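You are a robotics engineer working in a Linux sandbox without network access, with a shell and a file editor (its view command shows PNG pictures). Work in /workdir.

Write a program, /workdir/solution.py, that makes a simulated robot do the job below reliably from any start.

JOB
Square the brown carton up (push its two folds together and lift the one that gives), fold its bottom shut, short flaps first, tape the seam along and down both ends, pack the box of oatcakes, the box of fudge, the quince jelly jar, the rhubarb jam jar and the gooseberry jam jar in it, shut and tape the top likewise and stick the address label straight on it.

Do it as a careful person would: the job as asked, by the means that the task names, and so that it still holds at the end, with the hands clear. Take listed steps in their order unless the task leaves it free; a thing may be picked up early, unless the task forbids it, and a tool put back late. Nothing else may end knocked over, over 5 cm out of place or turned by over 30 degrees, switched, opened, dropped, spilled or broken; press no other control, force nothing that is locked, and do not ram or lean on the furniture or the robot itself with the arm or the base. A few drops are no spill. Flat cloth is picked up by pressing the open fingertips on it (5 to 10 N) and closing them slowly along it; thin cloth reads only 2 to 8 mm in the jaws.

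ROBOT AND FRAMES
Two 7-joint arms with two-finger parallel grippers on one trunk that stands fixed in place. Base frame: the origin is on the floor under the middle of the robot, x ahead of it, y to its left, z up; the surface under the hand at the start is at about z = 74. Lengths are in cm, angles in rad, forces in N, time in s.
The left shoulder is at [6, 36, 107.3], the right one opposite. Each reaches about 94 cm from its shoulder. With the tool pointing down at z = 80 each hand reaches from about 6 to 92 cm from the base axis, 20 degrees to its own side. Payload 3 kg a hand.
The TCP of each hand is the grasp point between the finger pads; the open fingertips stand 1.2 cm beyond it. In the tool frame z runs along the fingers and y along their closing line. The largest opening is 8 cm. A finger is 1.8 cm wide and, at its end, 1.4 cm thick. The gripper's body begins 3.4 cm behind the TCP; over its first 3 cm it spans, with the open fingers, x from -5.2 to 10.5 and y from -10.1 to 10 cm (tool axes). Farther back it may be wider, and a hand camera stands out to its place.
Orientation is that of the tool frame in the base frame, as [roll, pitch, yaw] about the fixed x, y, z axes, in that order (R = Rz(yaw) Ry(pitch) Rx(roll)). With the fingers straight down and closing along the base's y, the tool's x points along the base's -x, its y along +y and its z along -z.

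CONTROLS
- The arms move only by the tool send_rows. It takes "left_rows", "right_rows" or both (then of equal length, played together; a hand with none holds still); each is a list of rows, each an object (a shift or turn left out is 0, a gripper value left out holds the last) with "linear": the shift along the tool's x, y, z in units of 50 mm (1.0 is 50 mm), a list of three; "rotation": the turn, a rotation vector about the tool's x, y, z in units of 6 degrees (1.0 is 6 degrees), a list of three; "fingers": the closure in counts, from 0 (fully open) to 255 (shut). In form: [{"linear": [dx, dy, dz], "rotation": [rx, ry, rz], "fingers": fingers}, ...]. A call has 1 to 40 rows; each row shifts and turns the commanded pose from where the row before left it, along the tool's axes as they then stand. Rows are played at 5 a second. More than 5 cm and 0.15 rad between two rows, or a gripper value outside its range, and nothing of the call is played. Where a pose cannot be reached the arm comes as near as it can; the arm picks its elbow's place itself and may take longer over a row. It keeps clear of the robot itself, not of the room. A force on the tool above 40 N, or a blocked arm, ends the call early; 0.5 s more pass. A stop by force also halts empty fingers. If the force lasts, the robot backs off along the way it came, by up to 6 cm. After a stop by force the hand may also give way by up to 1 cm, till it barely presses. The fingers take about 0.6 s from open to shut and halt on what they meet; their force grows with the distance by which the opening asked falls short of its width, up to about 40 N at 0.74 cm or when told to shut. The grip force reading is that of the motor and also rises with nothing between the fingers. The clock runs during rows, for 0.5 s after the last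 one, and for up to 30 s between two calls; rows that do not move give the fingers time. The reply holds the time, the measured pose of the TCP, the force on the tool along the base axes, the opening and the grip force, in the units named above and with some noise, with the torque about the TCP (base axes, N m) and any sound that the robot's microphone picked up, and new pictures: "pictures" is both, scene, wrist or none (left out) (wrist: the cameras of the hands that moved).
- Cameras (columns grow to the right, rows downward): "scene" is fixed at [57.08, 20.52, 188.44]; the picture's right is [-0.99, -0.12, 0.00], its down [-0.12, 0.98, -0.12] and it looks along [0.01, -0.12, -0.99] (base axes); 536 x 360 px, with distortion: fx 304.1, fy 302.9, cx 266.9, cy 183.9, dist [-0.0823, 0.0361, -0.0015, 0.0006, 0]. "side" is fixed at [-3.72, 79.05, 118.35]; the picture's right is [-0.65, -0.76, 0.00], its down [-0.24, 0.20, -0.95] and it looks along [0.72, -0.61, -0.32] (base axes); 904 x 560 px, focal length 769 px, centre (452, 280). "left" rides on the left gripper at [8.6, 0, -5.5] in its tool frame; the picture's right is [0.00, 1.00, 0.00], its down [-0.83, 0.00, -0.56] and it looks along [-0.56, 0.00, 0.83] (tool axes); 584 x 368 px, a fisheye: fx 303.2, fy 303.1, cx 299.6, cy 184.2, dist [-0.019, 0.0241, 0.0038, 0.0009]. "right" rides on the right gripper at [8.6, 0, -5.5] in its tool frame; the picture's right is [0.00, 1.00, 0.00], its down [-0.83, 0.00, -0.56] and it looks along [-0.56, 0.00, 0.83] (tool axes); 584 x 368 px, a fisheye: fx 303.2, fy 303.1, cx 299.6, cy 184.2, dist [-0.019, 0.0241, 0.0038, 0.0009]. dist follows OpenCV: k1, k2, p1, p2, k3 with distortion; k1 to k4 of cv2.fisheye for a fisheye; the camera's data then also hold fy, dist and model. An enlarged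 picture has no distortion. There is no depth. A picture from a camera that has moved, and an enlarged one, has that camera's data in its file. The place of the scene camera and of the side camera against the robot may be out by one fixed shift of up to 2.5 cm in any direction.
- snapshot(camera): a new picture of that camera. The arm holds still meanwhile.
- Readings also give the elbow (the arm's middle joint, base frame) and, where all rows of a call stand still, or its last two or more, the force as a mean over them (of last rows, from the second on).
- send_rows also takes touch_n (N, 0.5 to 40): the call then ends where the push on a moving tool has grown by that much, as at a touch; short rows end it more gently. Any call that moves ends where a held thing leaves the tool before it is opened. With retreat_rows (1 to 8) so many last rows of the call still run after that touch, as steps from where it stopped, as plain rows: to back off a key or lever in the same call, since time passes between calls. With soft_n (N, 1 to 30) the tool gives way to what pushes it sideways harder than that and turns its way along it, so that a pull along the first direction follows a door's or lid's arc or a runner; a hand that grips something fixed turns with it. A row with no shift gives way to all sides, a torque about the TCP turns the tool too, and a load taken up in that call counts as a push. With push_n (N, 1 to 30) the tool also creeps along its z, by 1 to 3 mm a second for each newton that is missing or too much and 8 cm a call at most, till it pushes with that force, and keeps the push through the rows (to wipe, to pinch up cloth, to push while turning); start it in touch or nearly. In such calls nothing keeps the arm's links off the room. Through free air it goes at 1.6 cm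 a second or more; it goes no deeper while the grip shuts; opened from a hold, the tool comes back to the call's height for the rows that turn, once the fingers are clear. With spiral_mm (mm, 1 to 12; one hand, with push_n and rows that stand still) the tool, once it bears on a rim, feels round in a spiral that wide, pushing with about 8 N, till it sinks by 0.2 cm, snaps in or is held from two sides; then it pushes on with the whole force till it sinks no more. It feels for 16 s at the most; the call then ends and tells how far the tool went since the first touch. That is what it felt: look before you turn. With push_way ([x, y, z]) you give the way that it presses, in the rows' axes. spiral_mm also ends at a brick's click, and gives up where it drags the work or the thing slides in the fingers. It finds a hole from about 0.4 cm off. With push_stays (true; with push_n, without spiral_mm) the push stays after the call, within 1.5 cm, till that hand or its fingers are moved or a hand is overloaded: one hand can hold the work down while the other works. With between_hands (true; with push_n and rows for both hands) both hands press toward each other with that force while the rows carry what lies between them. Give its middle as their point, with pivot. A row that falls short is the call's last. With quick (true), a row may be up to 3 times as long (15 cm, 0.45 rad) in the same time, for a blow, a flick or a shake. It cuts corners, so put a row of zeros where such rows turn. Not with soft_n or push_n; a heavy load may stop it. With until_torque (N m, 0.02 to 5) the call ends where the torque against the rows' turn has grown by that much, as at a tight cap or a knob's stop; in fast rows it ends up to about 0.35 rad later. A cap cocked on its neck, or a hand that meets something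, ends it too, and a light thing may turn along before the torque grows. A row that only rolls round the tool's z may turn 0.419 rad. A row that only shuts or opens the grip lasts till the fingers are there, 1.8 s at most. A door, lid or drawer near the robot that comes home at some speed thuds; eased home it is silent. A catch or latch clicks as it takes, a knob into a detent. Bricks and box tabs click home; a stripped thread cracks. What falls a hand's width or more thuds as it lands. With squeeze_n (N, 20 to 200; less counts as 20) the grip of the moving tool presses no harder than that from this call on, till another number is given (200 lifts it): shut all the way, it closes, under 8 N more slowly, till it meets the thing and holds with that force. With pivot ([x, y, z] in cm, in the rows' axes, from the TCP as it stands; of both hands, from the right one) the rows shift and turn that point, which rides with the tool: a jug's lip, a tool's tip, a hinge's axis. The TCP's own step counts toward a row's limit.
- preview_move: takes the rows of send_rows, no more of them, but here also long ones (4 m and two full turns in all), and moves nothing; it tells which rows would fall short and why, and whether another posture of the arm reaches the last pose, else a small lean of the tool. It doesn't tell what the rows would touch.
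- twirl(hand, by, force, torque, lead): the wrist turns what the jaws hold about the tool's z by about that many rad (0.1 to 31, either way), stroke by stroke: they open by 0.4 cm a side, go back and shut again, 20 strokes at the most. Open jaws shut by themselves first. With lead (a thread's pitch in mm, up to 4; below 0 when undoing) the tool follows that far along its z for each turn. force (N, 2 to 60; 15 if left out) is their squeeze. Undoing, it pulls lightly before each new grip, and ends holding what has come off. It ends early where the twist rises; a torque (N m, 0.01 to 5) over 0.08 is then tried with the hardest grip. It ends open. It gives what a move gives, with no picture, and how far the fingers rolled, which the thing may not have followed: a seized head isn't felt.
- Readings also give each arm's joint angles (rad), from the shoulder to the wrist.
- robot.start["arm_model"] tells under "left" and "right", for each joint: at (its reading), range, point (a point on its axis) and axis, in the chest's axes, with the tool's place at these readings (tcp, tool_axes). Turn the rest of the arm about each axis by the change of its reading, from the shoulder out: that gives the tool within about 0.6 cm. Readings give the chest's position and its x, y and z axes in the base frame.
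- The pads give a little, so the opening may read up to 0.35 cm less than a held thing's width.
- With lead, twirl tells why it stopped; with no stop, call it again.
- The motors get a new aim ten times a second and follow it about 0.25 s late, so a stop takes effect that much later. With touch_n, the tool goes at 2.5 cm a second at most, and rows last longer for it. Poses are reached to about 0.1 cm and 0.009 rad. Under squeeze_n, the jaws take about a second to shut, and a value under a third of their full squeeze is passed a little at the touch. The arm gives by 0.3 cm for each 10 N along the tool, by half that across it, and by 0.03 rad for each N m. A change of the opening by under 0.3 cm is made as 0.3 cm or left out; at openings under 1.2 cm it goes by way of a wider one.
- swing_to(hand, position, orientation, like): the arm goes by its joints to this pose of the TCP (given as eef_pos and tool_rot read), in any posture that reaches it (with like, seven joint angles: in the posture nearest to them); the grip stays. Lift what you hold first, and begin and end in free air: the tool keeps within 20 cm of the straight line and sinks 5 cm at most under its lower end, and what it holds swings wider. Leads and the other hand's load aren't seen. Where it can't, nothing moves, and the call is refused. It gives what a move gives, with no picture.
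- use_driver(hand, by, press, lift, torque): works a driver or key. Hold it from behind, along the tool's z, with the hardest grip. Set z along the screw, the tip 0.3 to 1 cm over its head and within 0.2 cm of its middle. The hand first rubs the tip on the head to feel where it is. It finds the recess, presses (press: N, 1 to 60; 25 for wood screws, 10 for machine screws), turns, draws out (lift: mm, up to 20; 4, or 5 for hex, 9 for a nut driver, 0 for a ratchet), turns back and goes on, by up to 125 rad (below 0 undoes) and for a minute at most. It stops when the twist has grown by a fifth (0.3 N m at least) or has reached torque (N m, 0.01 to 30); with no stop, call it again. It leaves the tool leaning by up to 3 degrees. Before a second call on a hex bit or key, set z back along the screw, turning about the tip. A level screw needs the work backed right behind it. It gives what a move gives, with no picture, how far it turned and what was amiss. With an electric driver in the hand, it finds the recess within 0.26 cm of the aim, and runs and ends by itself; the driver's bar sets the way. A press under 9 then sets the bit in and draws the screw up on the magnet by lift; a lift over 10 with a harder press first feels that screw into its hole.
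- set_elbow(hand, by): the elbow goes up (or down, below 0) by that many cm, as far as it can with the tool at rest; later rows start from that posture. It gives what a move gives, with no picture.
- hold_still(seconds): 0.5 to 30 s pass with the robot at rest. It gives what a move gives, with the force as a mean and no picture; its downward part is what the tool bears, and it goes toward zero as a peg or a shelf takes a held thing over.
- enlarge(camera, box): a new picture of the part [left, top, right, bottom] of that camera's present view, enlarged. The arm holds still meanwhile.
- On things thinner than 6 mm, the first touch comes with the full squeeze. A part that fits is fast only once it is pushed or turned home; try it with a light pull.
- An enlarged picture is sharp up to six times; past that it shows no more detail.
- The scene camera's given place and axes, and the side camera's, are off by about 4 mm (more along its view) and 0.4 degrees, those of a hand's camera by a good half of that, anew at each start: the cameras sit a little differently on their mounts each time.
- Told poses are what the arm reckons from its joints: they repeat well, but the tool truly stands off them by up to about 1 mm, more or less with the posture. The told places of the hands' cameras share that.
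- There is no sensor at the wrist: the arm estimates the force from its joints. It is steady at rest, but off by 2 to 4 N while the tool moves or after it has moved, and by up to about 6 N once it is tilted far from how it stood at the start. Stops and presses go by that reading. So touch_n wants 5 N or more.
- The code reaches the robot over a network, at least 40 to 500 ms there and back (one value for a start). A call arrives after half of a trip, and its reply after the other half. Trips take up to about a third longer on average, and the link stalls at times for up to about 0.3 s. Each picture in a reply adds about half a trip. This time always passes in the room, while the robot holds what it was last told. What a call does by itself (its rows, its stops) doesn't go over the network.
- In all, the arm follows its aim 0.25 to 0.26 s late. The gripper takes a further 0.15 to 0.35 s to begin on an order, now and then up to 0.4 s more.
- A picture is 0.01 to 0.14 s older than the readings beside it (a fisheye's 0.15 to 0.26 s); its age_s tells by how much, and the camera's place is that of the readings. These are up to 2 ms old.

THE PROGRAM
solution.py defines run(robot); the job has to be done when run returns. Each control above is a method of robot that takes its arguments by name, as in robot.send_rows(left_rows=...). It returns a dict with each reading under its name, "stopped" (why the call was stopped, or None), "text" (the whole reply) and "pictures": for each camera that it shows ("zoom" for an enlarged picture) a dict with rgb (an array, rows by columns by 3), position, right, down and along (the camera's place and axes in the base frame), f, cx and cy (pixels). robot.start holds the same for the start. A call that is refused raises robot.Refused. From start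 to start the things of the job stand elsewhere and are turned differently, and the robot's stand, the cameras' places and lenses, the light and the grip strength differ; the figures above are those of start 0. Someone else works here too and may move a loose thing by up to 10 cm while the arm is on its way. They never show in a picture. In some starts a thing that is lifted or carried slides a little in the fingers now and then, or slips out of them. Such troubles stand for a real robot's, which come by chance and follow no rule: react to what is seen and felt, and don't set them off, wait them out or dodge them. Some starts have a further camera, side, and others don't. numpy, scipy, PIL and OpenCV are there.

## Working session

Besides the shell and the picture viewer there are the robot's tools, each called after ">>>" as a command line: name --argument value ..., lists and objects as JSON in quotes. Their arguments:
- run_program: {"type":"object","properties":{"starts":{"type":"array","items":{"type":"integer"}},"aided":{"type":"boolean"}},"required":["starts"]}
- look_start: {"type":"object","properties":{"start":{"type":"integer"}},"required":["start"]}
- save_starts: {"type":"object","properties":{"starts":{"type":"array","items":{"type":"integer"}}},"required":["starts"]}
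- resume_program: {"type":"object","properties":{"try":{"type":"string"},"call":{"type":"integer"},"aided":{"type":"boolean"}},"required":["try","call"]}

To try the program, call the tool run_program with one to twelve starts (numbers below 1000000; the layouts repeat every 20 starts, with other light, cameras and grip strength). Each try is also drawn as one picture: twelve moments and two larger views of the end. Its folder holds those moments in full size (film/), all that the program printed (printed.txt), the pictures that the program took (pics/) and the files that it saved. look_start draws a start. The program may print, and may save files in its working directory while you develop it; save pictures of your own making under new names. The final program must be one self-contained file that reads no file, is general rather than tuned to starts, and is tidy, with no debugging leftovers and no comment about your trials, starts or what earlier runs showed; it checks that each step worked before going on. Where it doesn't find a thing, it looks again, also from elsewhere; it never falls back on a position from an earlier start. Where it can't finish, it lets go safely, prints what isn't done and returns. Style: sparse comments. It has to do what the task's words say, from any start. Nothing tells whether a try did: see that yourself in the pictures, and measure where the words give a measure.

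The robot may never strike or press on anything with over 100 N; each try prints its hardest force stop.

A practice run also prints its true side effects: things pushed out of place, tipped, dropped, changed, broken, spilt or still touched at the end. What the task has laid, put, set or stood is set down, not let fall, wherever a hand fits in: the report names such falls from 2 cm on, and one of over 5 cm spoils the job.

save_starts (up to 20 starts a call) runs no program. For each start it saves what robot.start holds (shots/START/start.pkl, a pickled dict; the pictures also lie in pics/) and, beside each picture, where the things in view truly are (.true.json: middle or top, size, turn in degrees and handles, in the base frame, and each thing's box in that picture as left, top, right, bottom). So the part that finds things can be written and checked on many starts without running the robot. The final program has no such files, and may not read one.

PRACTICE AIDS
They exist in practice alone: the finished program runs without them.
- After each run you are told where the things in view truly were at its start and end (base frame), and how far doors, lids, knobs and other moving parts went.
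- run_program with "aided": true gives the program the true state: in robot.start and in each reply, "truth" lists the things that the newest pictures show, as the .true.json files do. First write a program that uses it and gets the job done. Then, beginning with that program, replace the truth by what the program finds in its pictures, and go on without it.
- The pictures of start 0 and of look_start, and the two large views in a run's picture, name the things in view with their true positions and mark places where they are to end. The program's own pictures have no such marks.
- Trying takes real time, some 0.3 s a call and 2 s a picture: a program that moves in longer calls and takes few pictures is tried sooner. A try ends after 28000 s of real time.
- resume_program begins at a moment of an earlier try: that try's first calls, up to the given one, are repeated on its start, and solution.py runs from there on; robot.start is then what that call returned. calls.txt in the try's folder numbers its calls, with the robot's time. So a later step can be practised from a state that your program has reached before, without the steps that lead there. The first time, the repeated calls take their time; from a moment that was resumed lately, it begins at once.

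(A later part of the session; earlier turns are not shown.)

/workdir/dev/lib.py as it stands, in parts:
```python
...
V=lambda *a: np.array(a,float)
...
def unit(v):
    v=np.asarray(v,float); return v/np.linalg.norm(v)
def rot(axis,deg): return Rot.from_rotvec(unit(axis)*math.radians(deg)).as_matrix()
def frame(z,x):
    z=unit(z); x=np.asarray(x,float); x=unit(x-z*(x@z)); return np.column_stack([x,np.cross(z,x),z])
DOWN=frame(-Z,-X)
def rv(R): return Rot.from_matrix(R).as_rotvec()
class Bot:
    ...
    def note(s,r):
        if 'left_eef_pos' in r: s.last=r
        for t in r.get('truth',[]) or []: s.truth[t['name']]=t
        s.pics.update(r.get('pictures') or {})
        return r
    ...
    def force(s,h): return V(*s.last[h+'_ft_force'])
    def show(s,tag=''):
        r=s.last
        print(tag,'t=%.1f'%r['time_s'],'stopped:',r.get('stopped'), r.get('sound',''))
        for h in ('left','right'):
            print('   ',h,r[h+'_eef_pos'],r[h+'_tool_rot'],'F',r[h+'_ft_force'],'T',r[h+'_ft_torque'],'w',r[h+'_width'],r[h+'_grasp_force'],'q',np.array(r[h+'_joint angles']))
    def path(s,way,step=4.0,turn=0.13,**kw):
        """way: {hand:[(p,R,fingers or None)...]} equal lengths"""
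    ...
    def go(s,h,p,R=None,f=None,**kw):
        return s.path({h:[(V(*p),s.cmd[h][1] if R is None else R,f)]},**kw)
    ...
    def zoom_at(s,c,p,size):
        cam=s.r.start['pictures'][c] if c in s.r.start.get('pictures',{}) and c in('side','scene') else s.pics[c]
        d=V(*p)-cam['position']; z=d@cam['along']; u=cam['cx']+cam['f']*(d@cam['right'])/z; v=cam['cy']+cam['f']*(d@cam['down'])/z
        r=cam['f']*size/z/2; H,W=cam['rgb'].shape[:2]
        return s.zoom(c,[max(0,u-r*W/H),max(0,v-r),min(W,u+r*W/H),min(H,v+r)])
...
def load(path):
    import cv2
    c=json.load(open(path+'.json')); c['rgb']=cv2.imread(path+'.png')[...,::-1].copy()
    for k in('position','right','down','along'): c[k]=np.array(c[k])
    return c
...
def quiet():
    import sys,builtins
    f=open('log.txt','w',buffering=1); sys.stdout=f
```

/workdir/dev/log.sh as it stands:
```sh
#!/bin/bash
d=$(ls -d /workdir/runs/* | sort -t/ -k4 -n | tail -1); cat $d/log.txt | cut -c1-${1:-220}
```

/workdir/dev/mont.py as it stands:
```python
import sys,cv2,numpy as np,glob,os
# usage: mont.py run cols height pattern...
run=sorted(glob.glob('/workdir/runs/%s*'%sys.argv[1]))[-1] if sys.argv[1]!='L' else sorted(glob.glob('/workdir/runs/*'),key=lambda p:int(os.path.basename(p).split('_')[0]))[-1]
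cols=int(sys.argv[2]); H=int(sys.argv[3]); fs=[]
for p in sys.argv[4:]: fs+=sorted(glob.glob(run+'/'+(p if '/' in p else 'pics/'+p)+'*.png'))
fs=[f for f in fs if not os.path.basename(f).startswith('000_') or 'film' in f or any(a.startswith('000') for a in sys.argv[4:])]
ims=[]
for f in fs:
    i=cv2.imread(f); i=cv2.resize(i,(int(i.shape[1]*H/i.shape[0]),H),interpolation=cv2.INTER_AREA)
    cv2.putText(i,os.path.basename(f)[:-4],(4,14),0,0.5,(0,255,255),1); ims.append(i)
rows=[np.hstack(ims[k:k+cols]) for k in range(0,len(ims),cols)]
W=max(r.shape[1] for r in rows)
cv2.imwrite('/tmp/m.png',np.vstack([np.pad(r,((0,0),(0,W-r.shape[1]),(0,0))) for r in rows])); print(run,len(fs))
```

View /tmp/m.png

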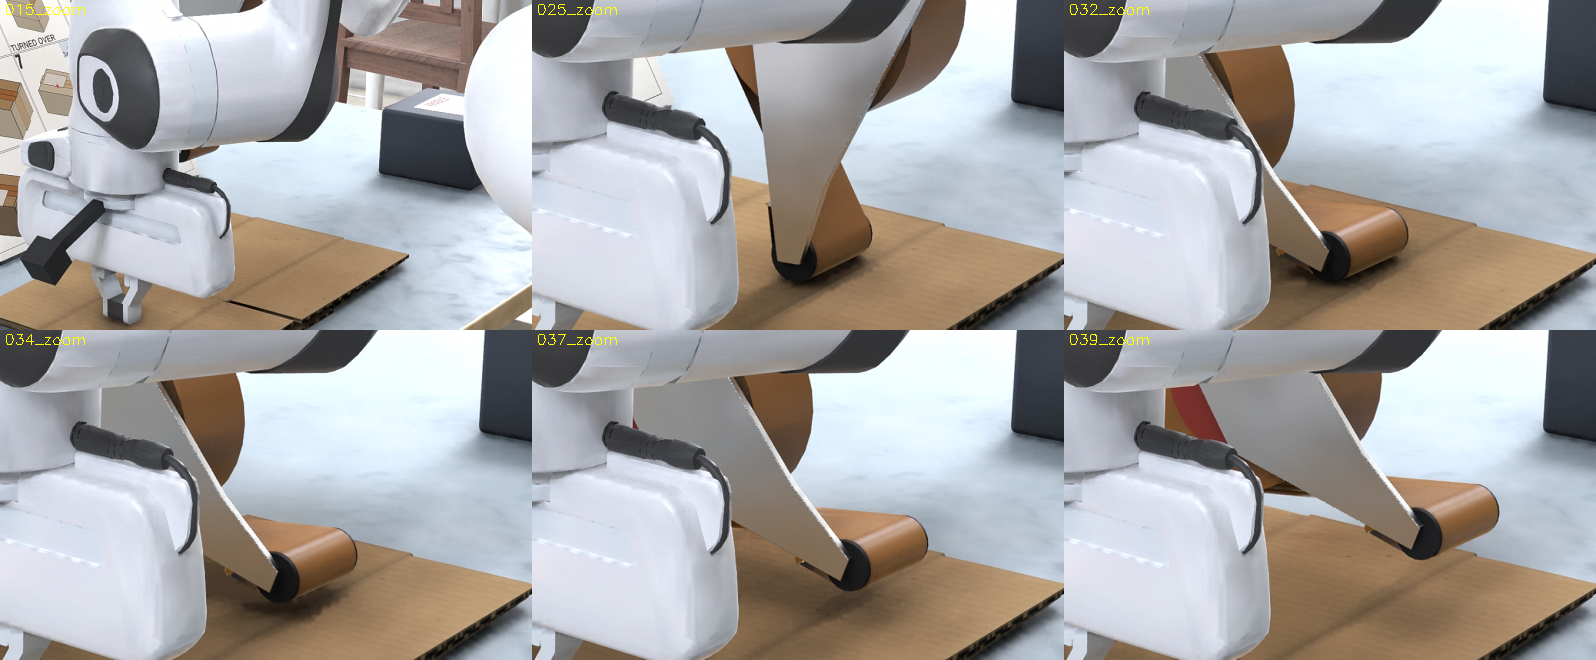

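```bash
cd /workdir; sed -n 1,16p runs/010_start16/calls.txt | tr '\n' ';'; python3 - <<'E'
s=open('dev/lib.py').read()
s=s.replace("cam=s.r.start['pictures'][c] if c in s.r.start.get('pictures',{}) and c in('side','scene') else s.pics[c]","""import os
        cam=load('/workdir/shots/%d/pics/000_%s'%(int(os.getcwd().split('start')[-1].split('_')[0])%20,c)) if c in('side','scene') else s.pics[c]""")
open('dev/lib.py','w').write(s)
E
cat > solution.py <<'E'
import sys,os,time
sys.path.insert(0,'/workdir/dev')
from lib import *
def run(robot):
    quiet(); t0=time.time(); print(os.getcwd())
    b=Bot(robot); b.show()
    grip=V(-4.6,-1.6,2.9)
    roller=DOWN.T@(V(14.15,-5.1,2.9)-grip)
    def T(q,psi):
        Rt=rot(Y,-psi)@frame(Y,Z); return V(*q)-Rt@roller,Rt
    C=V(58.1,8.5,74); y=C[1]-16
    for psi,y in ((10,-12),(45,-5.5)):
        b.go('right',*T((C[0]+7,y,77.5),psi)); f0=b.force('right')
        for z in (75.8,75.3,74.8,74.3):
            b.go('right',*T((C[0]+7,y,z),psi),step=0.3); print(z,b.force('right')-f0, b.truth['red tape gun']['foot_top_z'])
            if (b.force('right')-f0)[2]>13: break
        b.note(robot.hold_still(seconds=2)); print([l for l in b.last['text'].split('\n') if not l.startswith(('left','right','chest'))])
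        for x in (5,1,-3):
            b.go('right',*T((C[0]+x,y,z),psi),step=0.6); print(x,b.force('right')-f0)
        b.zoom_at('side',(C[0],y,78),16)
        b.go('right',*T((C[0]-4,y,80),psi),step=0.6); print(b.force('right')-f0)
        b.zoom_at('side',(C[0],y,78),16)
    print(time.time()-t0)
E
```

```text
1 2.0 s send_rows;2 6.3 s send_rows;3 8.5 s send_rows;4 11.2 s send_rows;5 13.2 s hold_still;6 16.8 s send_rows;7 18.4 s send_rows;8 20.4 s send_rows;9 24.3 s send_rows;10 26.3 s hold_still;11 26.8 s enlarge;12 28.5 s send_rows;13 30.1 s send_rows;14 31.6 s send_rows;15 33.0 s send_rows;16 34.9 s send_rows;
```

>>> resume_program --try "runs/010_start16" --call 10 --aided true

```text
start 16: the program ran to its end; ended at 69 s after 22 calls; force stops 0; side effects: parcel left is still touched; parcel gun is still touched; picture: runs/011_start16/film.png
truly, at the start (base frame, cm): brown carton middle [58.1, 8.5, 74.2], turned -88.0 degrees; box of oatcakes middle [47.6, 31.4, 77.4], turned 99.0 degrees; brown carton inside top [53.9, 8.3, 81.3], turned -88.0 degrees; box of fudge middle [55.2, 39.7, 77.1], turned 99.0 degrees; quince jelly jar middle [67.3, 32.1, 77.5], turned 99.0 degrees; rhubarb jam jar middle [64.9, 40.8, 77.5], turned 99.0 degrees; gooseberry jam jar middle [58.4, 30.6, 77.5], turned 99.0 degrees; address label middle [55.8, -45.7, 81.5], turned -86.0 degrees; brown carton back bottom flap middle [50.3, -5.8, 75.1], turned to 0.0 degrees (shut 90.0, open 0.0); brown carton right bottom flap middle [50.8, -8.8, 74.4], turned to -0.0 degrees (shut 90.0, open 0.0); brown carton back wall middle [58.6, -5.5, 75.1], turned to 178.0 degrees (shut 90.0, open 0.0); brown carton front bottom flap middle [49.7, 8.1, 74.2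], turned to 0.0 degrees (shut 90.0, open 0.0); brown carton left bottom flap middle [50.0, 11.2, 74.8], turned to 0.0 degrees (shut 90.0, open 0.0); brown carton back top flap middle [67.0, -5.2, 75.1], turned to 0.0 degrees (shut 90.0, open 0.0); brown carton left wall middle [58.0, 11.5, 74.8], turned to 2.0 degrees (shut 90.0, open 0.0); preserves tray middle [57.2, 35.0, 74.5], turned 99.0 degrees
truly, at the end (base frame, cm): brown carton middle [58.2, 8.4, 74.2], turned -88.0 degrees; box of oatcakes middle [47.6, 31.4, 77.4], turned 99.0 degrees; brown carton inside top [54.0, 8.2, 81.3], turned -88.0 degrees; box of fudge middle [55.2, 39.7, 77.1], turned 99.0 degrees; quince jelly jar middle [67.3, 32.1, 77.5], turned 99.0 degrees; rhubarb jam jar middle [64.9, 40.8, 77.5], turned 99.0 degrees; gooseberry jam jar middle [58.4, 30.6, 77.5], turned 99.0 degrees; address label middle [55.8, -45.7, 81.5], turned -86.0 degrees; brown carton left wall middle [58.1, 11.4, 74.8], turned to 2.0 degrees (shut 90.0, open 0.0); red tape gun middle [47.8, -4.7, 93.8], turned 0.0 degrees; brown carton left top flap middle [66.1, 11.6, 74.8], turned to 0.0 degrees (shut 90.0, open 0.0); brown carton left bottom flap middle [50.1, 11.1, 74.8], turned to 0.0 degrees (shut 90.0, open 0.0); brown carton front top flap middle [66.6, 8.6, 74.2], turned to 0.0 degrees (shut 90.0, open 0.0); brown carton front bottom flap middle [49.8, 8.1, 74.2], turned to 0.0 degrees (shut 90.0, open 0.0); brown carton back wall middle [58.6, -5.6, 75.1], turned to 178.0 degrees (shut 90.0, open 0.0); brown carton back top flap middle [67.0, -5.4, 75.0], turned to 0.5 degrees (shut 90.0, open 0.0)
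truly, parts that move: brown carton back bottom flap turns from 90 (shut) to 0 (open) degrees: 0 at the start, 0 to 0 on the way, 0 at the end; brown carton right bottom flap turns from 90 (shut) to 0 (open) degrees: -0 at the start, -0 to -0 on the way, -0 at the end; brown carton back wall turns from 90 (shut) to 0 (open) degrees: 178 at the start, 178 to 178 on the way, 178 at the end; brown carton front bottom flap turns from 90 (shut) to 0 (open) degrees: 0 at the start, 0 to 0 on the way, 0 at the end; brown carton left bottom flap turns from 90 (shut) to 0 (open) degrees: 0 at the start, 0 to 0 on the way, 0 at the end; brown carton back top flap turns from 90 (shut) to 0 (open) degrees: 0 at the start, 0 to 0.6 on the way, 0.5 at the end; brown carton left wall turns from 90 (shut) to 0 (open) degrees: 2 at the start, 2 to 2 on the way, 2 at the end; brown carton left top flap turns from 90 (shut) to 0 (open) degrees: 0 at the start, 0 to 0 on the way, 0 at the end
```

```bash
cd /workdir; dev/log.sh 300; python3 dev/mont.py L 4 260 '*zoom'
```

```text
/workdir/runs/011_start16
 t=26.3 stopped: None 
    left [58.22, 12.52, 76.14] [3.137, 0.004, 1.569] F [-1.9, 0.3, 16.8] T [0.21, 0.2, -0.07] w 0.0 21.9 q [ 0.33  0.62  0.08  2.1  -0.11  0.42 -1.07]
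    right [58.74, -7.55, 101.98] [1.574, -1.046, -3.141] F [7.9, -3.3, -1.9] T [-0.08, -0.09, 1.03] w 2.21 28.0 q [ 0.22  0.34 -0.07  2.15  1.71  1.49  0.13]
75.8 [-0.5 -1.8 10.3] [75.0, 107.5]
75.3 [-0.8 -1.5 20.4] [75.0, 107.5]
['time_s: 34.7']
5 [ 2.9 -0.7 20.8]
1 [ 3.1 -1.2 19.4]
-3 [ 3.9  0.2 19.2]
[ 2.1 -1.1  1. ]
75.8 [ 0.1 -0.4  3.1] [74.7, 105.1]
75.3 [-0.7 -0.9 10. ] [74.7, 104.7]
74.8 [-0.4 -0.6  9.6] [74.7, 104.2]
74.3 [-3.2 -0.8  9.4] [74.7, 103.5]
['time_s: 57.7']
5 [ 1.1 -1.1  7.2]
1 [ 1.8 -0.9  7.1]
-3 [ 0.6 -1.7  5.3]
[-0.3 -2.  -1.4]
81.10534691810608
/workdir/runs/011_start16 4
```

View /tmp/m.png

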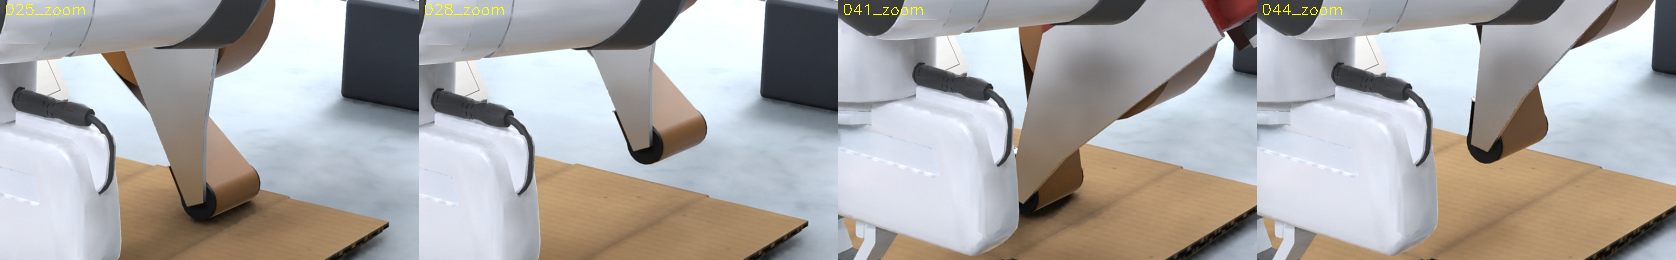

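```bash
cd /workdir
cat >> dev/lib.py <<'E'
class Arm:
    def __init__(s,m,chest):
        s.q0=V(*m['at']); s.lo,s.hi=np.array(m['range']).T
        s.pt=np.array(m['point'])+chest; s.ax=np.array([unit(a) for a in m['axis']])
        s.tcp=V(*m['tcp'])+chest; u,_,v=np.linalg.svd(np.array(m['tool_axes']).T); s.R0=u@v
        s.K=[np.array([[0,-a[2],a[1]],[a[2],0,-a[0]],[-a[1],a[0],0]]) for a in s.ax]; s.K2=[k@k for k in s.K]
    def fk(s,q):
        R=np.eye(3); t=np.zeros(3); P=np.empty((7,3)); A=np.empty((7,3))
        for i,d in enumerate(q-s.q0):
            P[i]=R@s.pt[i]+t; A[i]=R@s.ax[i]
            R=R@(np.eye(3)+math.sin(d)*s.K[i]+(1-math.cos(d))*s.K2[i]); t=P[i]-R@s.pt[i]
        return R@s.tcp+t,R@s.R0,P,A
    def ik(s,p,R,q,n=60,pull=0.0):
        q=np.array(q,float); mid=(s.lo+s.hi)/2; half=(s.hi-s.lo)/2
        for it in range(n):
            pp,RR,P,A=s.fk(q); e=np.r_[(p-pp)/30,rv(R@RR.T)]
            if np.abs(e).max()<1e-3 and (pull==0 or it>n-15): break
            J=np.r_[np.cross(A,pp-P).T/30,A.T]; Ji=J.T@np.linalg.inv(J@J.T+1e-3*np.eye(6))
            dq=Ji@e
            if pull and it<n-15: dq+=(np.eye(7)-Ji@J)@(-pull*((q-mid)/half)**5)
            q=np.clip(q+dq*min(1,0.4/(np.abs(dq).max()+1e-9)),s.lo,s.hi)
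        return q,np.abs(e).max()
    def margin(s,q): return min((q-s.lo).min(),(s.hi-q).min())
E
cat > /tmp/t.py <<'E'
import sys,pickle; sys.path.insert(0,'/workdir/dev')
from lib import *
d=pickle.load(open('/workdir/shots/0/start.pkl','rb'))
A={h:Arm(d['arm_model'][h],V(*d['chest position'])) for h in('left','right')}
print(A['right'].fk(V(0.22,0.34,-0.07,2.15,1.71,1.49,0.13))[0])
def chain(h,poses,name):
    a=A[h]; q=a.q0; p,R=a.fk(q)[:2]; m=9; out=[]
    for (p2,R2) in poses:
        w=rv(R2@R.T)
        for k in range(1,9):
            q,e=a.ik(p+(p2-p)*k/8,Rot.from_rotvec(w*k/8).as_matrix()@R,q,18,0.3)
        p,R=p2,R2; P=a.fk(q)[2]
        print(name,h,'err %.3f m %.2f'%(e,a.margin(q)),q,'elbow',P[3].round(),'wrist',P[4].round())
if __name__=='__main__':
  for E in (25,47):
    x=E+9
    for h,s in(('right',1),('left',-1)):
      for az in (0,35):
        z=rot(Z,s*az)@X
        R=frame(z,-s*Y); chain(h,[(V(x,0,88.5),R)],f'pinch E{E} az{az} camout')
        R=frame(z,s*Y); chain(h,[(V(x,0,88.5),R)],f'pinch E{E} az{az} camin')
    for y in (-8,10):
      roller=DOWN.T@(V(14.15,-5.1,2.9)-V(-4.6,-1.6,2.9))
      def T(q,psi):
        Rt=rot(Y,-psi)@frame(Y,Z); return V(*q)-Rt@roller,Rt
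      chain('right',[T((E+26,y,86),5),T((E+2.5,y,79),55)],f'gun E{E} y{y}')
E
python3 /tmp/t.py
```

```text
[ 59.03  -7.94 101.76]
pinch E25 az0 camout right err 0.000 m 0.47 [ 0.86  0.44  0.48  2.57 -1.87  1.71  1.35] elbow [ 16. -18. 133.] wrist [13. -2. 97.]
pinch E25 az0 camin right err 0.040 m 0.00 [-0.67 -1.52  2.25  2.16  2.31 -0.58  1.27] elbow [-15. -11. 104.] wrist [13.  3. 80.]
pinch E25 az35 camout right err 0.000 m 0.15 [ 0.59  0.32  0.48  2.83 -2.71  1.61  1.43] elbow [ 18. -24. 135.] wrist [ 18. -13.  97.]
pinch E25 az35 camin right err 0.133 m 0.00 [-0.4   0.9   1.04  2.87  2.86  1.72 -2.35] elbow [ 34. -40. 124.] wrist [ 20. -17.  95.]
pinch E25 az0 camout left err 0.000 m 0.46 [-0.47 -1.15  1.94  2.57 -1.2   0.57  1.31] elbow [-17.  16. 118.] wrist [13.  2. 97.]
pinch E25 az0 camin left err 0.045 m 0.00 [ 2.46  1.51 -0.88  2.17  2.3  -0.58  1.28] elbow [-15.  11. 104.] wrist [13. -3. 80.]
pinch E25 az35 camout left err 0.193 m 0.00 [-0.41 -1.73  2.3   2.8   0.68 -0.58  0.12] elbow [-19.  18.  97.] wrist [19. 18. 88.]
pinch E25 az35 camin left err 0.728 m 0.00 [ 2.   -1.73 -2.56  2.88 -0.65 -0.58 -0.65] elbow [23. 61. 96.] wrist [16. 24. 86.]
gun E25 y-8 right err 0.000 m 0.68 [ 0.22  0.13 -0.05  2.36  1.71  1.47  0.56] elbow [ 18. -34. 138.] wrist [ 48. -29. 112.]
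gun E25 y-8 right err 0.996 m 0.00 [ 2.11 -1.73  0.74  3.04  2.86 -0.19 -0.19] elbow [ 18. -66. 108.] wrist [ -8. -40. 123.]
gun E25 y10 right err 0.000 m 0.90 [0.34 0.3  0.22 2.12 1.97 1.17 0.54] elbow [ 21. -29. 135.] wrist [ 48. -11. 112.]
gun E25 y10 right err 0.000 m 0.06 [ 0.61  0.14  0.63  2.85  2.8   1.38 -0.98] elbow [ 12. -26. 138.] wrist [ 14. -11. 101.]
pinch E47 az0 camout right err 0.000 m 0.59 [ 0.8   0.54  0.05  2.24 -2.27  1.36  1.28] elbow [ 22. -19. 130.] wrist [35. -3. 97.]
pinch E47 az0 camin right err 0.001 m 0.00 [ 1.88  1.59 -0.96  2.01  1.48 -0.58  1.91] elbow [  3.  -4. 102.] wrist [35. -3. 80.]
pinch E47 az35 camout right err 0.197 m 0.00 [ 0.92  0.49 -0.26  2.38 -2.86  1.27  1.67] elbow [ 21. -20. 131.] wrist [ 38. -11.  97.]
pinch E47 az35 camin right err 0.175 m 0.00 [ 0.07  0.55  0.51  2.38  2.86  1.27 -1.8 ] elbow [ 28. -30. 131.] wrist [ 40. -14.  97.]
pinch E47 az0 camout left err 0.000 m 0.37 [ 0.17  0.68  0.67  2.28 -2.49  1.6   1.08] elbow [ 30.  27. 128.] wrist [35.  4. 96.]
pinch E47 az0 camin left err 1.259 m 0.00 [ 2.86 -0.93 -2.39  2.42  0.66 -0.58  1.6 ] elbow [ 35.  39. 121.] wrist [36. 16. 89.]
pinch E47 az35 camout left err 0.578 m 0.00 [-1.26 -1.73  1.98  2.35  0.48 -0.58  0.05] elbow [ 4.  4. 99.] wrist [40. 17. 89.]
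pinch E47 az35 camin left err 0.218 m 0.00 [ 0.26  0.5   0.33  2.38  2.86  1.28 -1.71] elbow [ 27.  28. 131.] wrist [39. 13. 97.]
gun E47 y-8 right err 0.000 m 1.04 [0.03 0.69 0.12 1.52 1.58 1.43 0.84] elbow [ 32. -34. 126.] wrist [ 68. -29. 110.]
gun E47 y-8 right err 0.000 m 0.27 [-0.01  0.17  0.25  2.77  1.8   1.48 -0.77] elbow [ 19. -34. 137.] wrist [ 34. -29. 101.]
gun E47 y10 right err 0.000 m 0.86 [0.21 0.87 0.29 1.25 1.59 1.12 0.91] elbow [ 34. -28. 122.] wrist [ 67. -11. 110.]
gun E47 y10 right err 0.000 m 0.56 [ 0.08  0.4   0.64  2.48  2.19  1.18 -0.83] elbow [ 24. -30. 134.] wrist [ 35. -11. 101.]
```

```bash
cd /workdir; ls runs; cat dev/lib.py
```

```text
002_start0
003_start0
004_start16
005_start10
006_start16
007_start10
008_start10
009_start10
010_start16
011_start16
import numpy as np, math, json
from scipy.spatial.transform import Rotation as Rot
np.set_printoptions(precision=2, suppress=True, linewidth=160)
V=lambda *a: np.array(a,float)
X,Y,Z=np.eye(3)
def unit(v):
    v=np.asarray(v,float); return v/np.linalg.norm(v)
def rot(axis,deg): return Rot.from_rotvec(unit(axis)*math.radians(deg)).as_matrix()
def frame(z,x):
    z=unit(z); x=np.asarray(x,float); x=unit(x-z*(x@z)); return np.column_stack([x,np.cross(z,x),z])
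DOWN=frame(-Z,-X)
def rv(R): return Rot.from_matrix(R).as_rotvec()
class Bot:
    def __init__(s,robot):
        s.r=robot; s.last=robot.start; s.truth={}; s.pics={}; s.note(robot.start); s.sync()
    def sync(s,*hs):
        if not hasattr(s,'cmd'): s.cmd={}
        for h in hs or ('left','right'): s.cmd[h]=s.pose(h)
    def note(s,r):
        if 'left_eef_pos' in r: s.last=r
        for t in r.get('truth',[]) or []: s.truth[t['name']]=t
        s.pics.update(r.get('pictures') or {})
        return r
    def pose(s,h):
        return V(*s.last[h+'_eef_pos']), Rot.from_euler('xyz',s.last[h+'_tool_rot']).as_matrix()
    def force(s,h): return V(*s.last[h+'_ft_force'])
    def show(s,tag=''):
        r=s.last
        print(tag,'t=%.1f'%r['time_s'],'stopped:',r.get('stopped'), r.get('sound',''))
        for h in ('left','right'):
            print('   ',h,r[h+'_eef_pos'],r[h+'_tool_rot'],'F',r[h+'_ft_force'],'T',r[h+'_ft_torque'],'w',r[h+'_width'],r[h+'_grasp_force'],'q',np.array(r[h+'_joint angles']))
    def path(s,way,step=4.0,turn=0.13,**kw):
        """way: {hand:[(p,R,fingers or None)...]} equal lengths"""
        cur={h:s.cmd[h] for h in way}; trail={h:[] for h in way}; rows={h:[] for h in way}
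        n=len(next(iter(way.values())))
        for i in range(n):
            k=1
            for h in way:
                p,R=cur[h]; w=way[h][i]
                k=max(k,math.ceil(np.linalg.norm(w[0]-p)/step-1e-6),math.ceil(np.linalg.norm(rv(R.T@w[1]))/turn-1e-6))
            for h in way:
                p,R=cur[h]; w=way[h][i]; d=(w[0]-p)/k; a=rv(R.T@w[1])/k
                for j in range(k):
                    row={'linear':list(R.T@d/5),'rotation':list(a/math.radians(6))}
                    if len(w)>2 and w[2] is not None: row['fingers']=int(w[2])
                    rows[h].append(row); R=R@Rot.from_rotvec(a).as_matrix(); trail[h].append((p+d*(j+1),R))
                cur[h]=(V(*w[0]),w[1])
        m=len(next(iter(rows.values())))
        pics=kw.pop('pictures',None)
        for i in range(0,m,40):
            k2=dict(kw)
            if pics and i+40>=m: k2['pictures']=pics
            r=s.note(s.r.send_rows(**{h+'_rows':rows[h][i:i+40] for h in rows},**k2))
            if r['stopped'] or 'push_n' in kw or 'soft_n' in kw:
                s.sync(*(way if r['stopped'] is None or 'measured one' not in r['stopped'] else ()))
                if r['stopped']: break
            else:
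                for h in way: s.cmd[h]=trail[h][min(i+40,m)-1]
        return r
    def go(s,h,p,R=None,f=None,**kw):
        return s.path({h:[(V(*p),s.cmd[h][1] if R is None else R,f)]},**kw)
    def grip(s,h,f,n=1,**kw):
        return s.note(s.r.send_rows(**{h+'_rows':[{'fingers':int(f)}]*n},**kw))
    def snap(s,c): return s.note(s.r.snapshot(camera=c))
    def zoom(s,c,box): return s.note(s.r.enlarge(camera=c,box=[int(b) for b in box]))
    def zoom_at(s,c,p,size):
        import os
        cam=load('/workdir/shots/%d/pics/000_%s'%(int(os.getcwd().split('start')[-1].split('_')[0])%20,c)) if c in('side','scene') else s.pics[c]
        d=V(*p)-cam['position']; z=d@cam['along']; u=cam['cx']+cam['f']*(d@cam['right'])/z; v=cam['cy']+cam['f']*(d@cam['down'])/z
        r=cam['f']*size/z/2; H,W=cam['rgb'].shape[:2]
        return s.zoom(c,[max(0,u-r*W/H),max(0,v-r),min(W,u+r*W/H),min(H,v+r)])
def cam_pose(target,dist,along,up):
    """tool pose whose camera looks at target along a direction; up = tool x hint"""
    a=unit(along); Rc=frame(a,up)
    Rt=Rc@frame(V(-0.56,0,0.83),X).T
    return V(*target)-a*dist-Rt@V(8.6,0,-5.5),Rt
def project(cam,P):
    d=np.asarray(P,float)-np.asarray(cam['position']); z=d@np.asarray(cam['along']); z=np.where(np.abs(z)<1e-6,1e-6,z)
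    x=d@np.asarray(cam['right'])/z; y=d@np.asarray(cam['down'])/z
    m=cam.get('model')
    if m=='fisheye':
        k=cam['dist']; r=np.hypot(x,y)+1e-9; t=np.arctan(r); t2=t*t
        s=t*(1+t2*(k[0]+t2*(k[1]+t2*(k[2]+t2*k[3]))))/r; x,y=x*s,y*s
    elif m=='radial':
        k1,k2,p1,p2,k3=cam['dist']; r2=x*x+y*y; s=1+r2*(k1+r2*(k2+r2*k3))
        x,y=x*s+2*p1*x*y+p2*(r2+2*x*x),y*s+p1*(r2+2*y*y)+2*p2*x*y
    uv=np.stack([cam['cx']+cam['f']*x,cam['cy']+cam.get('fy',cam['f'])*y],-1)
    return np.where((z>0)[...,None],uv,-1e4)
def ray(cam,uv):
    import cv2
    uv=np.asarray(uv,float).reshape(-1,1,2); K=np.array([[cam['f'],0,cam['cx']],[0,cam.get('fy',cam['f']),cam['cy']],[0,0,1]])
    m=cam.get('model')
    if m=='fisheye': n=cv2.fisheye.undistortPoints(uv,K,np.asarray(cam['dist'],float))
    else: n=cv2.undistortPoints(uv,K,np.asarray(cam['dist'],float) if m else None)
    n=n.reshape(-1,2)
    return n[:,:1]*np.asarray(cam['right'])+n[:,1:]*np.asarray(cam['down'])+np.asarray(cam['along'])
def hit(cam,uv,z):
    d=ray(cam,uv); p=np.asarray(cam['position']); return p+d*((z-p[2])/d[:,2:])
def ortho(cam,z,x0,x1,y0,y1,res):
    import cv2
    xs=np.arange(x1,x0,-res); ys=np.arange(y1,y0,-res)
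    P=np.stack(np.broadcast_arrays(xs[:,None],ys[None,:],z),-1)
    uv=project(cam,P).astype(np.float32)
    return cv2.remap(cam['rgb'],uv[...,0],uv[...,1],cv2.INTER_LINEAR)
def load(path):
    import cv2
    c=json.load(open(path+'.json')); c['rgb']=cv2.imread(path+'.png')[...,::-1].copy()
    for k in('position','right','down','along'): c[k]=np.array(c[k])
    return c
def angles(b):
    return {n.replace('brown carton ','').replace(' flap','').replace('bottom','b').replace('top','t'):t['now'] for n,t in sorted(b.truth.items()) if 'now' in t}
def brief(b,tag=''):
    r=b.last
    print(tag,'t=%.1f'%r['time_s'],(r.get('stopped') or '')[:75],{k:v for k,v in r.items() if 'sound' in k or 'heard' in k} or '',' L',r['left_eef_pos'],r['left_ft_force'],'R',r['right_eef_pos'],r['right_ft_force'])
def tr(b,tag=''):
    c=b.truth.get('brown carton',{})
    print('  ',tag,c.get('centre'),c.get('yaw'),c.get('tilt'),angles(b))
def quiet():
    import sys,builtins
    f=open('log.txt','w',buffering=1); sys.stdout=f
class Arm:
    def __init__(s,m,chest):
        s.q0=V(*m['at']); s.lo,s.hi=np.array(m['range']).T
        s.pt=np.array(m['point'])+chest; s.ax=np.array([unit(a) for a in m['axis']])
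        s.tcp=V(*m['tcp'])+chest; u,_,v=np.linalg.svd(np.array(m['tool_axes']).T); s.R0=u@v
        s.K=[np.array([[0,-a[2],a[1]],[a[2],0,-a[0]],[-a[1],a[0],0]]) for a in s.ax]; s.K2=[k@k for k in s.K]
    def fk(s,q):
        R=np.eye(3); t=np.zeros(3); P=np.empty((7,3)); A=np.empty((7,3))
        for i,d in enumerate(q-s.q0):
            P[i]=R@s.pt[i]+t; A[i]=R@s.ax[i]
            R=R@(np.eye(3)+math.sin(d)*s.K[i]+(1-math.cos(d))*s.K2[i]); t=P[i]-R@s.pt[i]
        return R@s.tcp+t,R@s.R0,P,A
    def ik(s,p,R,q,n=60,pull=0.0):
        q=np.array(q,float); mid=(s.lo+s.hi)/2; half=(s.hi-s.lo)/2
        for it in range(n):
            pp,RR,P,A=s.fk(q); e=np.r_[(p-pp)/30,rv(R@RR.T)]
            if np.abs(e).max()<1e-3 and (pull==0 or it>n-15): break
            J=np.r_[np.cross(A,pp-P).T/30,A.T]; Ji=J.T@np.linalg.inv(J@J.T+1e-3*np.eye(6))
            dq=Ji@e
            if pull and it<n-15: dq+=(np.eye(7)-Ji@J)@(-pull*((q-mid)/half)**5)
            q=np.clip(q+dq*min(1,0.4/(np.abs(dq).max()+1e-9)),s.lo,s.hi)
        return q,np.abs(e).max()
    def margin(s,q): return min((q-s.lo).min(),(s.hi-q).min())
```

```bash
cd /workdir; cat runs/009*/solution.py; echo ------; cat solution.py; cat /tmp/t.py; cat dev/mont.py dev/log.sh
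```

```text
import sys,os
sys.path.insert(0,'/workdir/dev')
from lib import *
def run(robot):
    quiet()
    b=Bot(robot)
    c=b.truth['brown carton']; C=V(*c['centre']); C[2]=74
    ex=rot(Z,c['yaw'])@X; ey=np.cross(Z,ex)
    P=lambda s,t,z: C+ex*s+ey*t+Z*z
    RL=lambda t: rot(ey,-t)@frame(-Z,-ex)
    RR=lambda t: rot(ey,t)@frame(-Z,-ex)
    L=lambda s,z,t:(P(s,0,z)-RL(t)@V(-0.9,0,1.2),RL(t),100)
    R=lambda s,z,t:(P(s,0,z)-RR(t)@V(0.9,0,1.2),RR(t),100)
    st=lambda:print('     ',b.truth['brown carton']['centre'],b.truth['brown carton']['tilt'],b.truth['brown carton left wall']['now'])
    b.path({'right':[(P(26,0,25),frame(-Z,-ey),100)]})
    b.path({'left':[L(-15,12,7),L(-15,1,7),L(-15,.25,7)],'right':[R(9,12,0),R(9,2,0),R(9,.6,0)]},step=3); brief(b,'pressed')
    for k in (1,2,3):
        b.go('right',*R(9-k*1.1,0.6,0),step=0.3); brief(b,'drag')
    b.go('right',*R(9-3,0.6,0),step=0.3); b.path({'right':[R(6,3,0),R(25-3,3,7)]})
    c=b.truth['brown carton']; C=V(*c['centre']); C[2]=74; st()
    b.path({'left':[L(-11,.25,7),L(-9.3,.25,7)],'right':[R(25,.87,7),R(23.3,.87,7)]},step=0.4)
    def arc(th,pre,dz=0): t=math.radians(th); return R(10+(14-pre)*math.cos(t),0.38+(14-pre)*math.sin(t)+dz,7)
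    ths=[8,15,22,29,36,43,50,57,64,71]
    b.path({'left':[L(-10+np.interp(th,[8,30,70],[.7,.5,.2]),np.interp(th,[15,60],[.25,.85]),np.interp(th,[15,60],[7,28])) for th in ths],'right':[arc(th,np.interp(th,[8,30],[.7,.5])) for th in ths]},step=0.6); brief(b); st()
    b.go('right',*arc(78,0.7),step=0.6); brief(b); st()
    b.go('right',*arc(85,0.9),step=0.6); brief(b); st()
    b.path({'left':[L(-11,1,28),L(-12,12,25),L(-25,20,15)]},step=2); brief(b); st()
    for th in (94,102,110,120,130,140):
        b.go('right',*arc(th,np.interp(th,[90,120],[.8,0.1]),np.interp(th,[90,120],[0,.2])),step=0.6); brief(b,th); st()
    b.zoom_at('side',P(3,0,6),35)
    for th in (125,110,100):
        b.go('right',*arc(th,0.1,.2),step=0.8); brief(b,th); st()
    b.go('right',*arc(95,-3),step=0.8); st()
    b.note(robot.hold_still(seconds=5)); tr(b)
    b.zoom_at('side',P(3,0,6),35)
------
import sys,os,time
sys.path.insert(0,'/workdir/dev')
from lib import *
def run(robot):
    quiet(); t0=time.time(); print(os.getcwd())
    b=Bot(robot); b.show()
    grip=V(-4.6,-1.6,2.9)
    roller=DOWN.T@(V(14.15,-5.1,2.9)-grip)
    def T(q,psi):
        Rt=rot(Y,-psi)@frame(Y,Z); return V(*q)-Rt@roller,Rt
    C=V(58.1,8.5,74); y=C[1]-16
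    for psi,y in ((10,-12),(45,-5.5)):
        b.go('right',*T((C[0]+7,y,77.5),psi)); f0=b.force('right')
        for z in (75.8,75.3,74.8,74.3):
            b.go('right',*T((C[0]+7,y,z),psi),step=0.3); print(z,b.force('right')-f0, b.truth['red tape gun']['foot_top_z'])
            if (b.force('right')-f0)[2]>13: break
        b.note(robot.hold_still(seconds=2)); print([l for l in b.last['text'].split('\n') if not l.startswith(('left','right','chest'))])
        for x in (5,1,-3):
            b.go('right',*T((C[0]+x,y,z),psi),step=0.6); print(x,b.force('right')-f0)
        b.zoom_at('side',(C[0],y,78),16)
        b.go('right',*T((C[0]-4,y,80),psi),step=0.6); print(b.force('right')-f0)
        b.zoom_at('side',(C[0],y,78),16)
    print(time.time()-t0)
import sys,pickle; sys.path.insert(0,'/workdir/dev')
from lib import *
d=pickle.load(open('/workdir/shots/0/start.pkl','rb'))
A={h:Arm(d['arm_model'][h],V(*d['chest position'])) for h in('left','right')}
print(A['right'].fk(V(0.22,0.34,-0.07,2.15,1.71,1.49,0.13))[0])
def chain(h,poses,name):
    a=A[h]; q=a.q0; p,R=a.fk(q)[:2]; m=9; out=[]
    for (p2,R2) in poses:
        w=rv(R2@R.T)
        for k in range(1,9):
            q,e=a.ik(p+(p2-p)*k/8,Rot.from_rotvec(w*k/8).as_matrix()@R,q,18,0.3)
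        p,R=p2,R2; P=a.fk(q)[2]
        print(name,h,'err %.3f m %.2f'%(e,a.margin(q)),q,'elbow',P[3].round(),'wrist',P[4].round())
if __name__=='__main__':
  for E in (25,47):
    x=E+9
    for h,s in(('right',1),('left',-1)):
      for az in (0,35):
        z=rot(Z,s*az)@X
        R=frame(z,-s*Y); chain(h,[(V(x,0,88.5),R)],f'pinch E{E} az{az} camout')
        R=frame(z,s*Y); chain(h,[(V(x,0,88.5),R)],f'pinch E{E} az{az} camin')
    for y in (-8,10):
      roller=DOWN.T@(V(14.15,-5.1,2.9)-V(-4.6,-1.6,2.9))
      def T(q,psi):
        Rt=rot(Y,-psi)@frame(Y,Z); return V(*q)-Rt@roller,Rt
      chain('right',[T((E+26,y,86),5),T((E+2.5,y,79),55)],f'gun E{E} y{y}')
import sys,cv2,numpy as np,glob,os
# usage: mont.py run cols height pattern...
run=sorted(glob.glob('/workdir/runs/%s*'%sys.argv[1]))[-1] if sys.argv[1]!='L' else sorted(glob.glob('/workdir/runs/*'),key=lambda p:int(os.path.basename(p).split('_')[0]))[-1]
cols=int(sys.argv[2]); H=int(sys.argv[3]); fs=[]
for p in sys.argv[4:]: fs+=sorted(glob.glob(run+'/'+(p if '/' in p else 'pics/'+p)+'*.png'))
fs=[f for f in fs if not os.path.basename(f).startswith('000_') or 'film' in f or any(a.startswith('000') for a in sys.argv[4:])]
ims=[]
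for f in fs:
    i=cv2.imread(f); i=cv2.resize(i,(int(i.shape[1]*H/i.shape[0]),H),interpolation=cv2.INTER_AREA)
    cv2.putText(i,os.path.basename(f)[:-4],(4,14),0,0.5,(0,255,255),1); ims.append(i)
rows=[np.hstack(ims[k:k+cols]) for k in range(0,len(ims),cols)]
W=max(r.shape[1] for r in rows)
cv2.imwrite('/tmp/m.png',np.vstack([np.pad(r,((0,0),(0,W-r.shape[1]),(0,0))) for r in rows])); print(run,len(fs))
#!/bin/bash
d=$(ls -d /workdir/runs/* | sort -t/ -k4 -n | tail -1); cat $d/log.txt | cut -c1-${1:-220}
```

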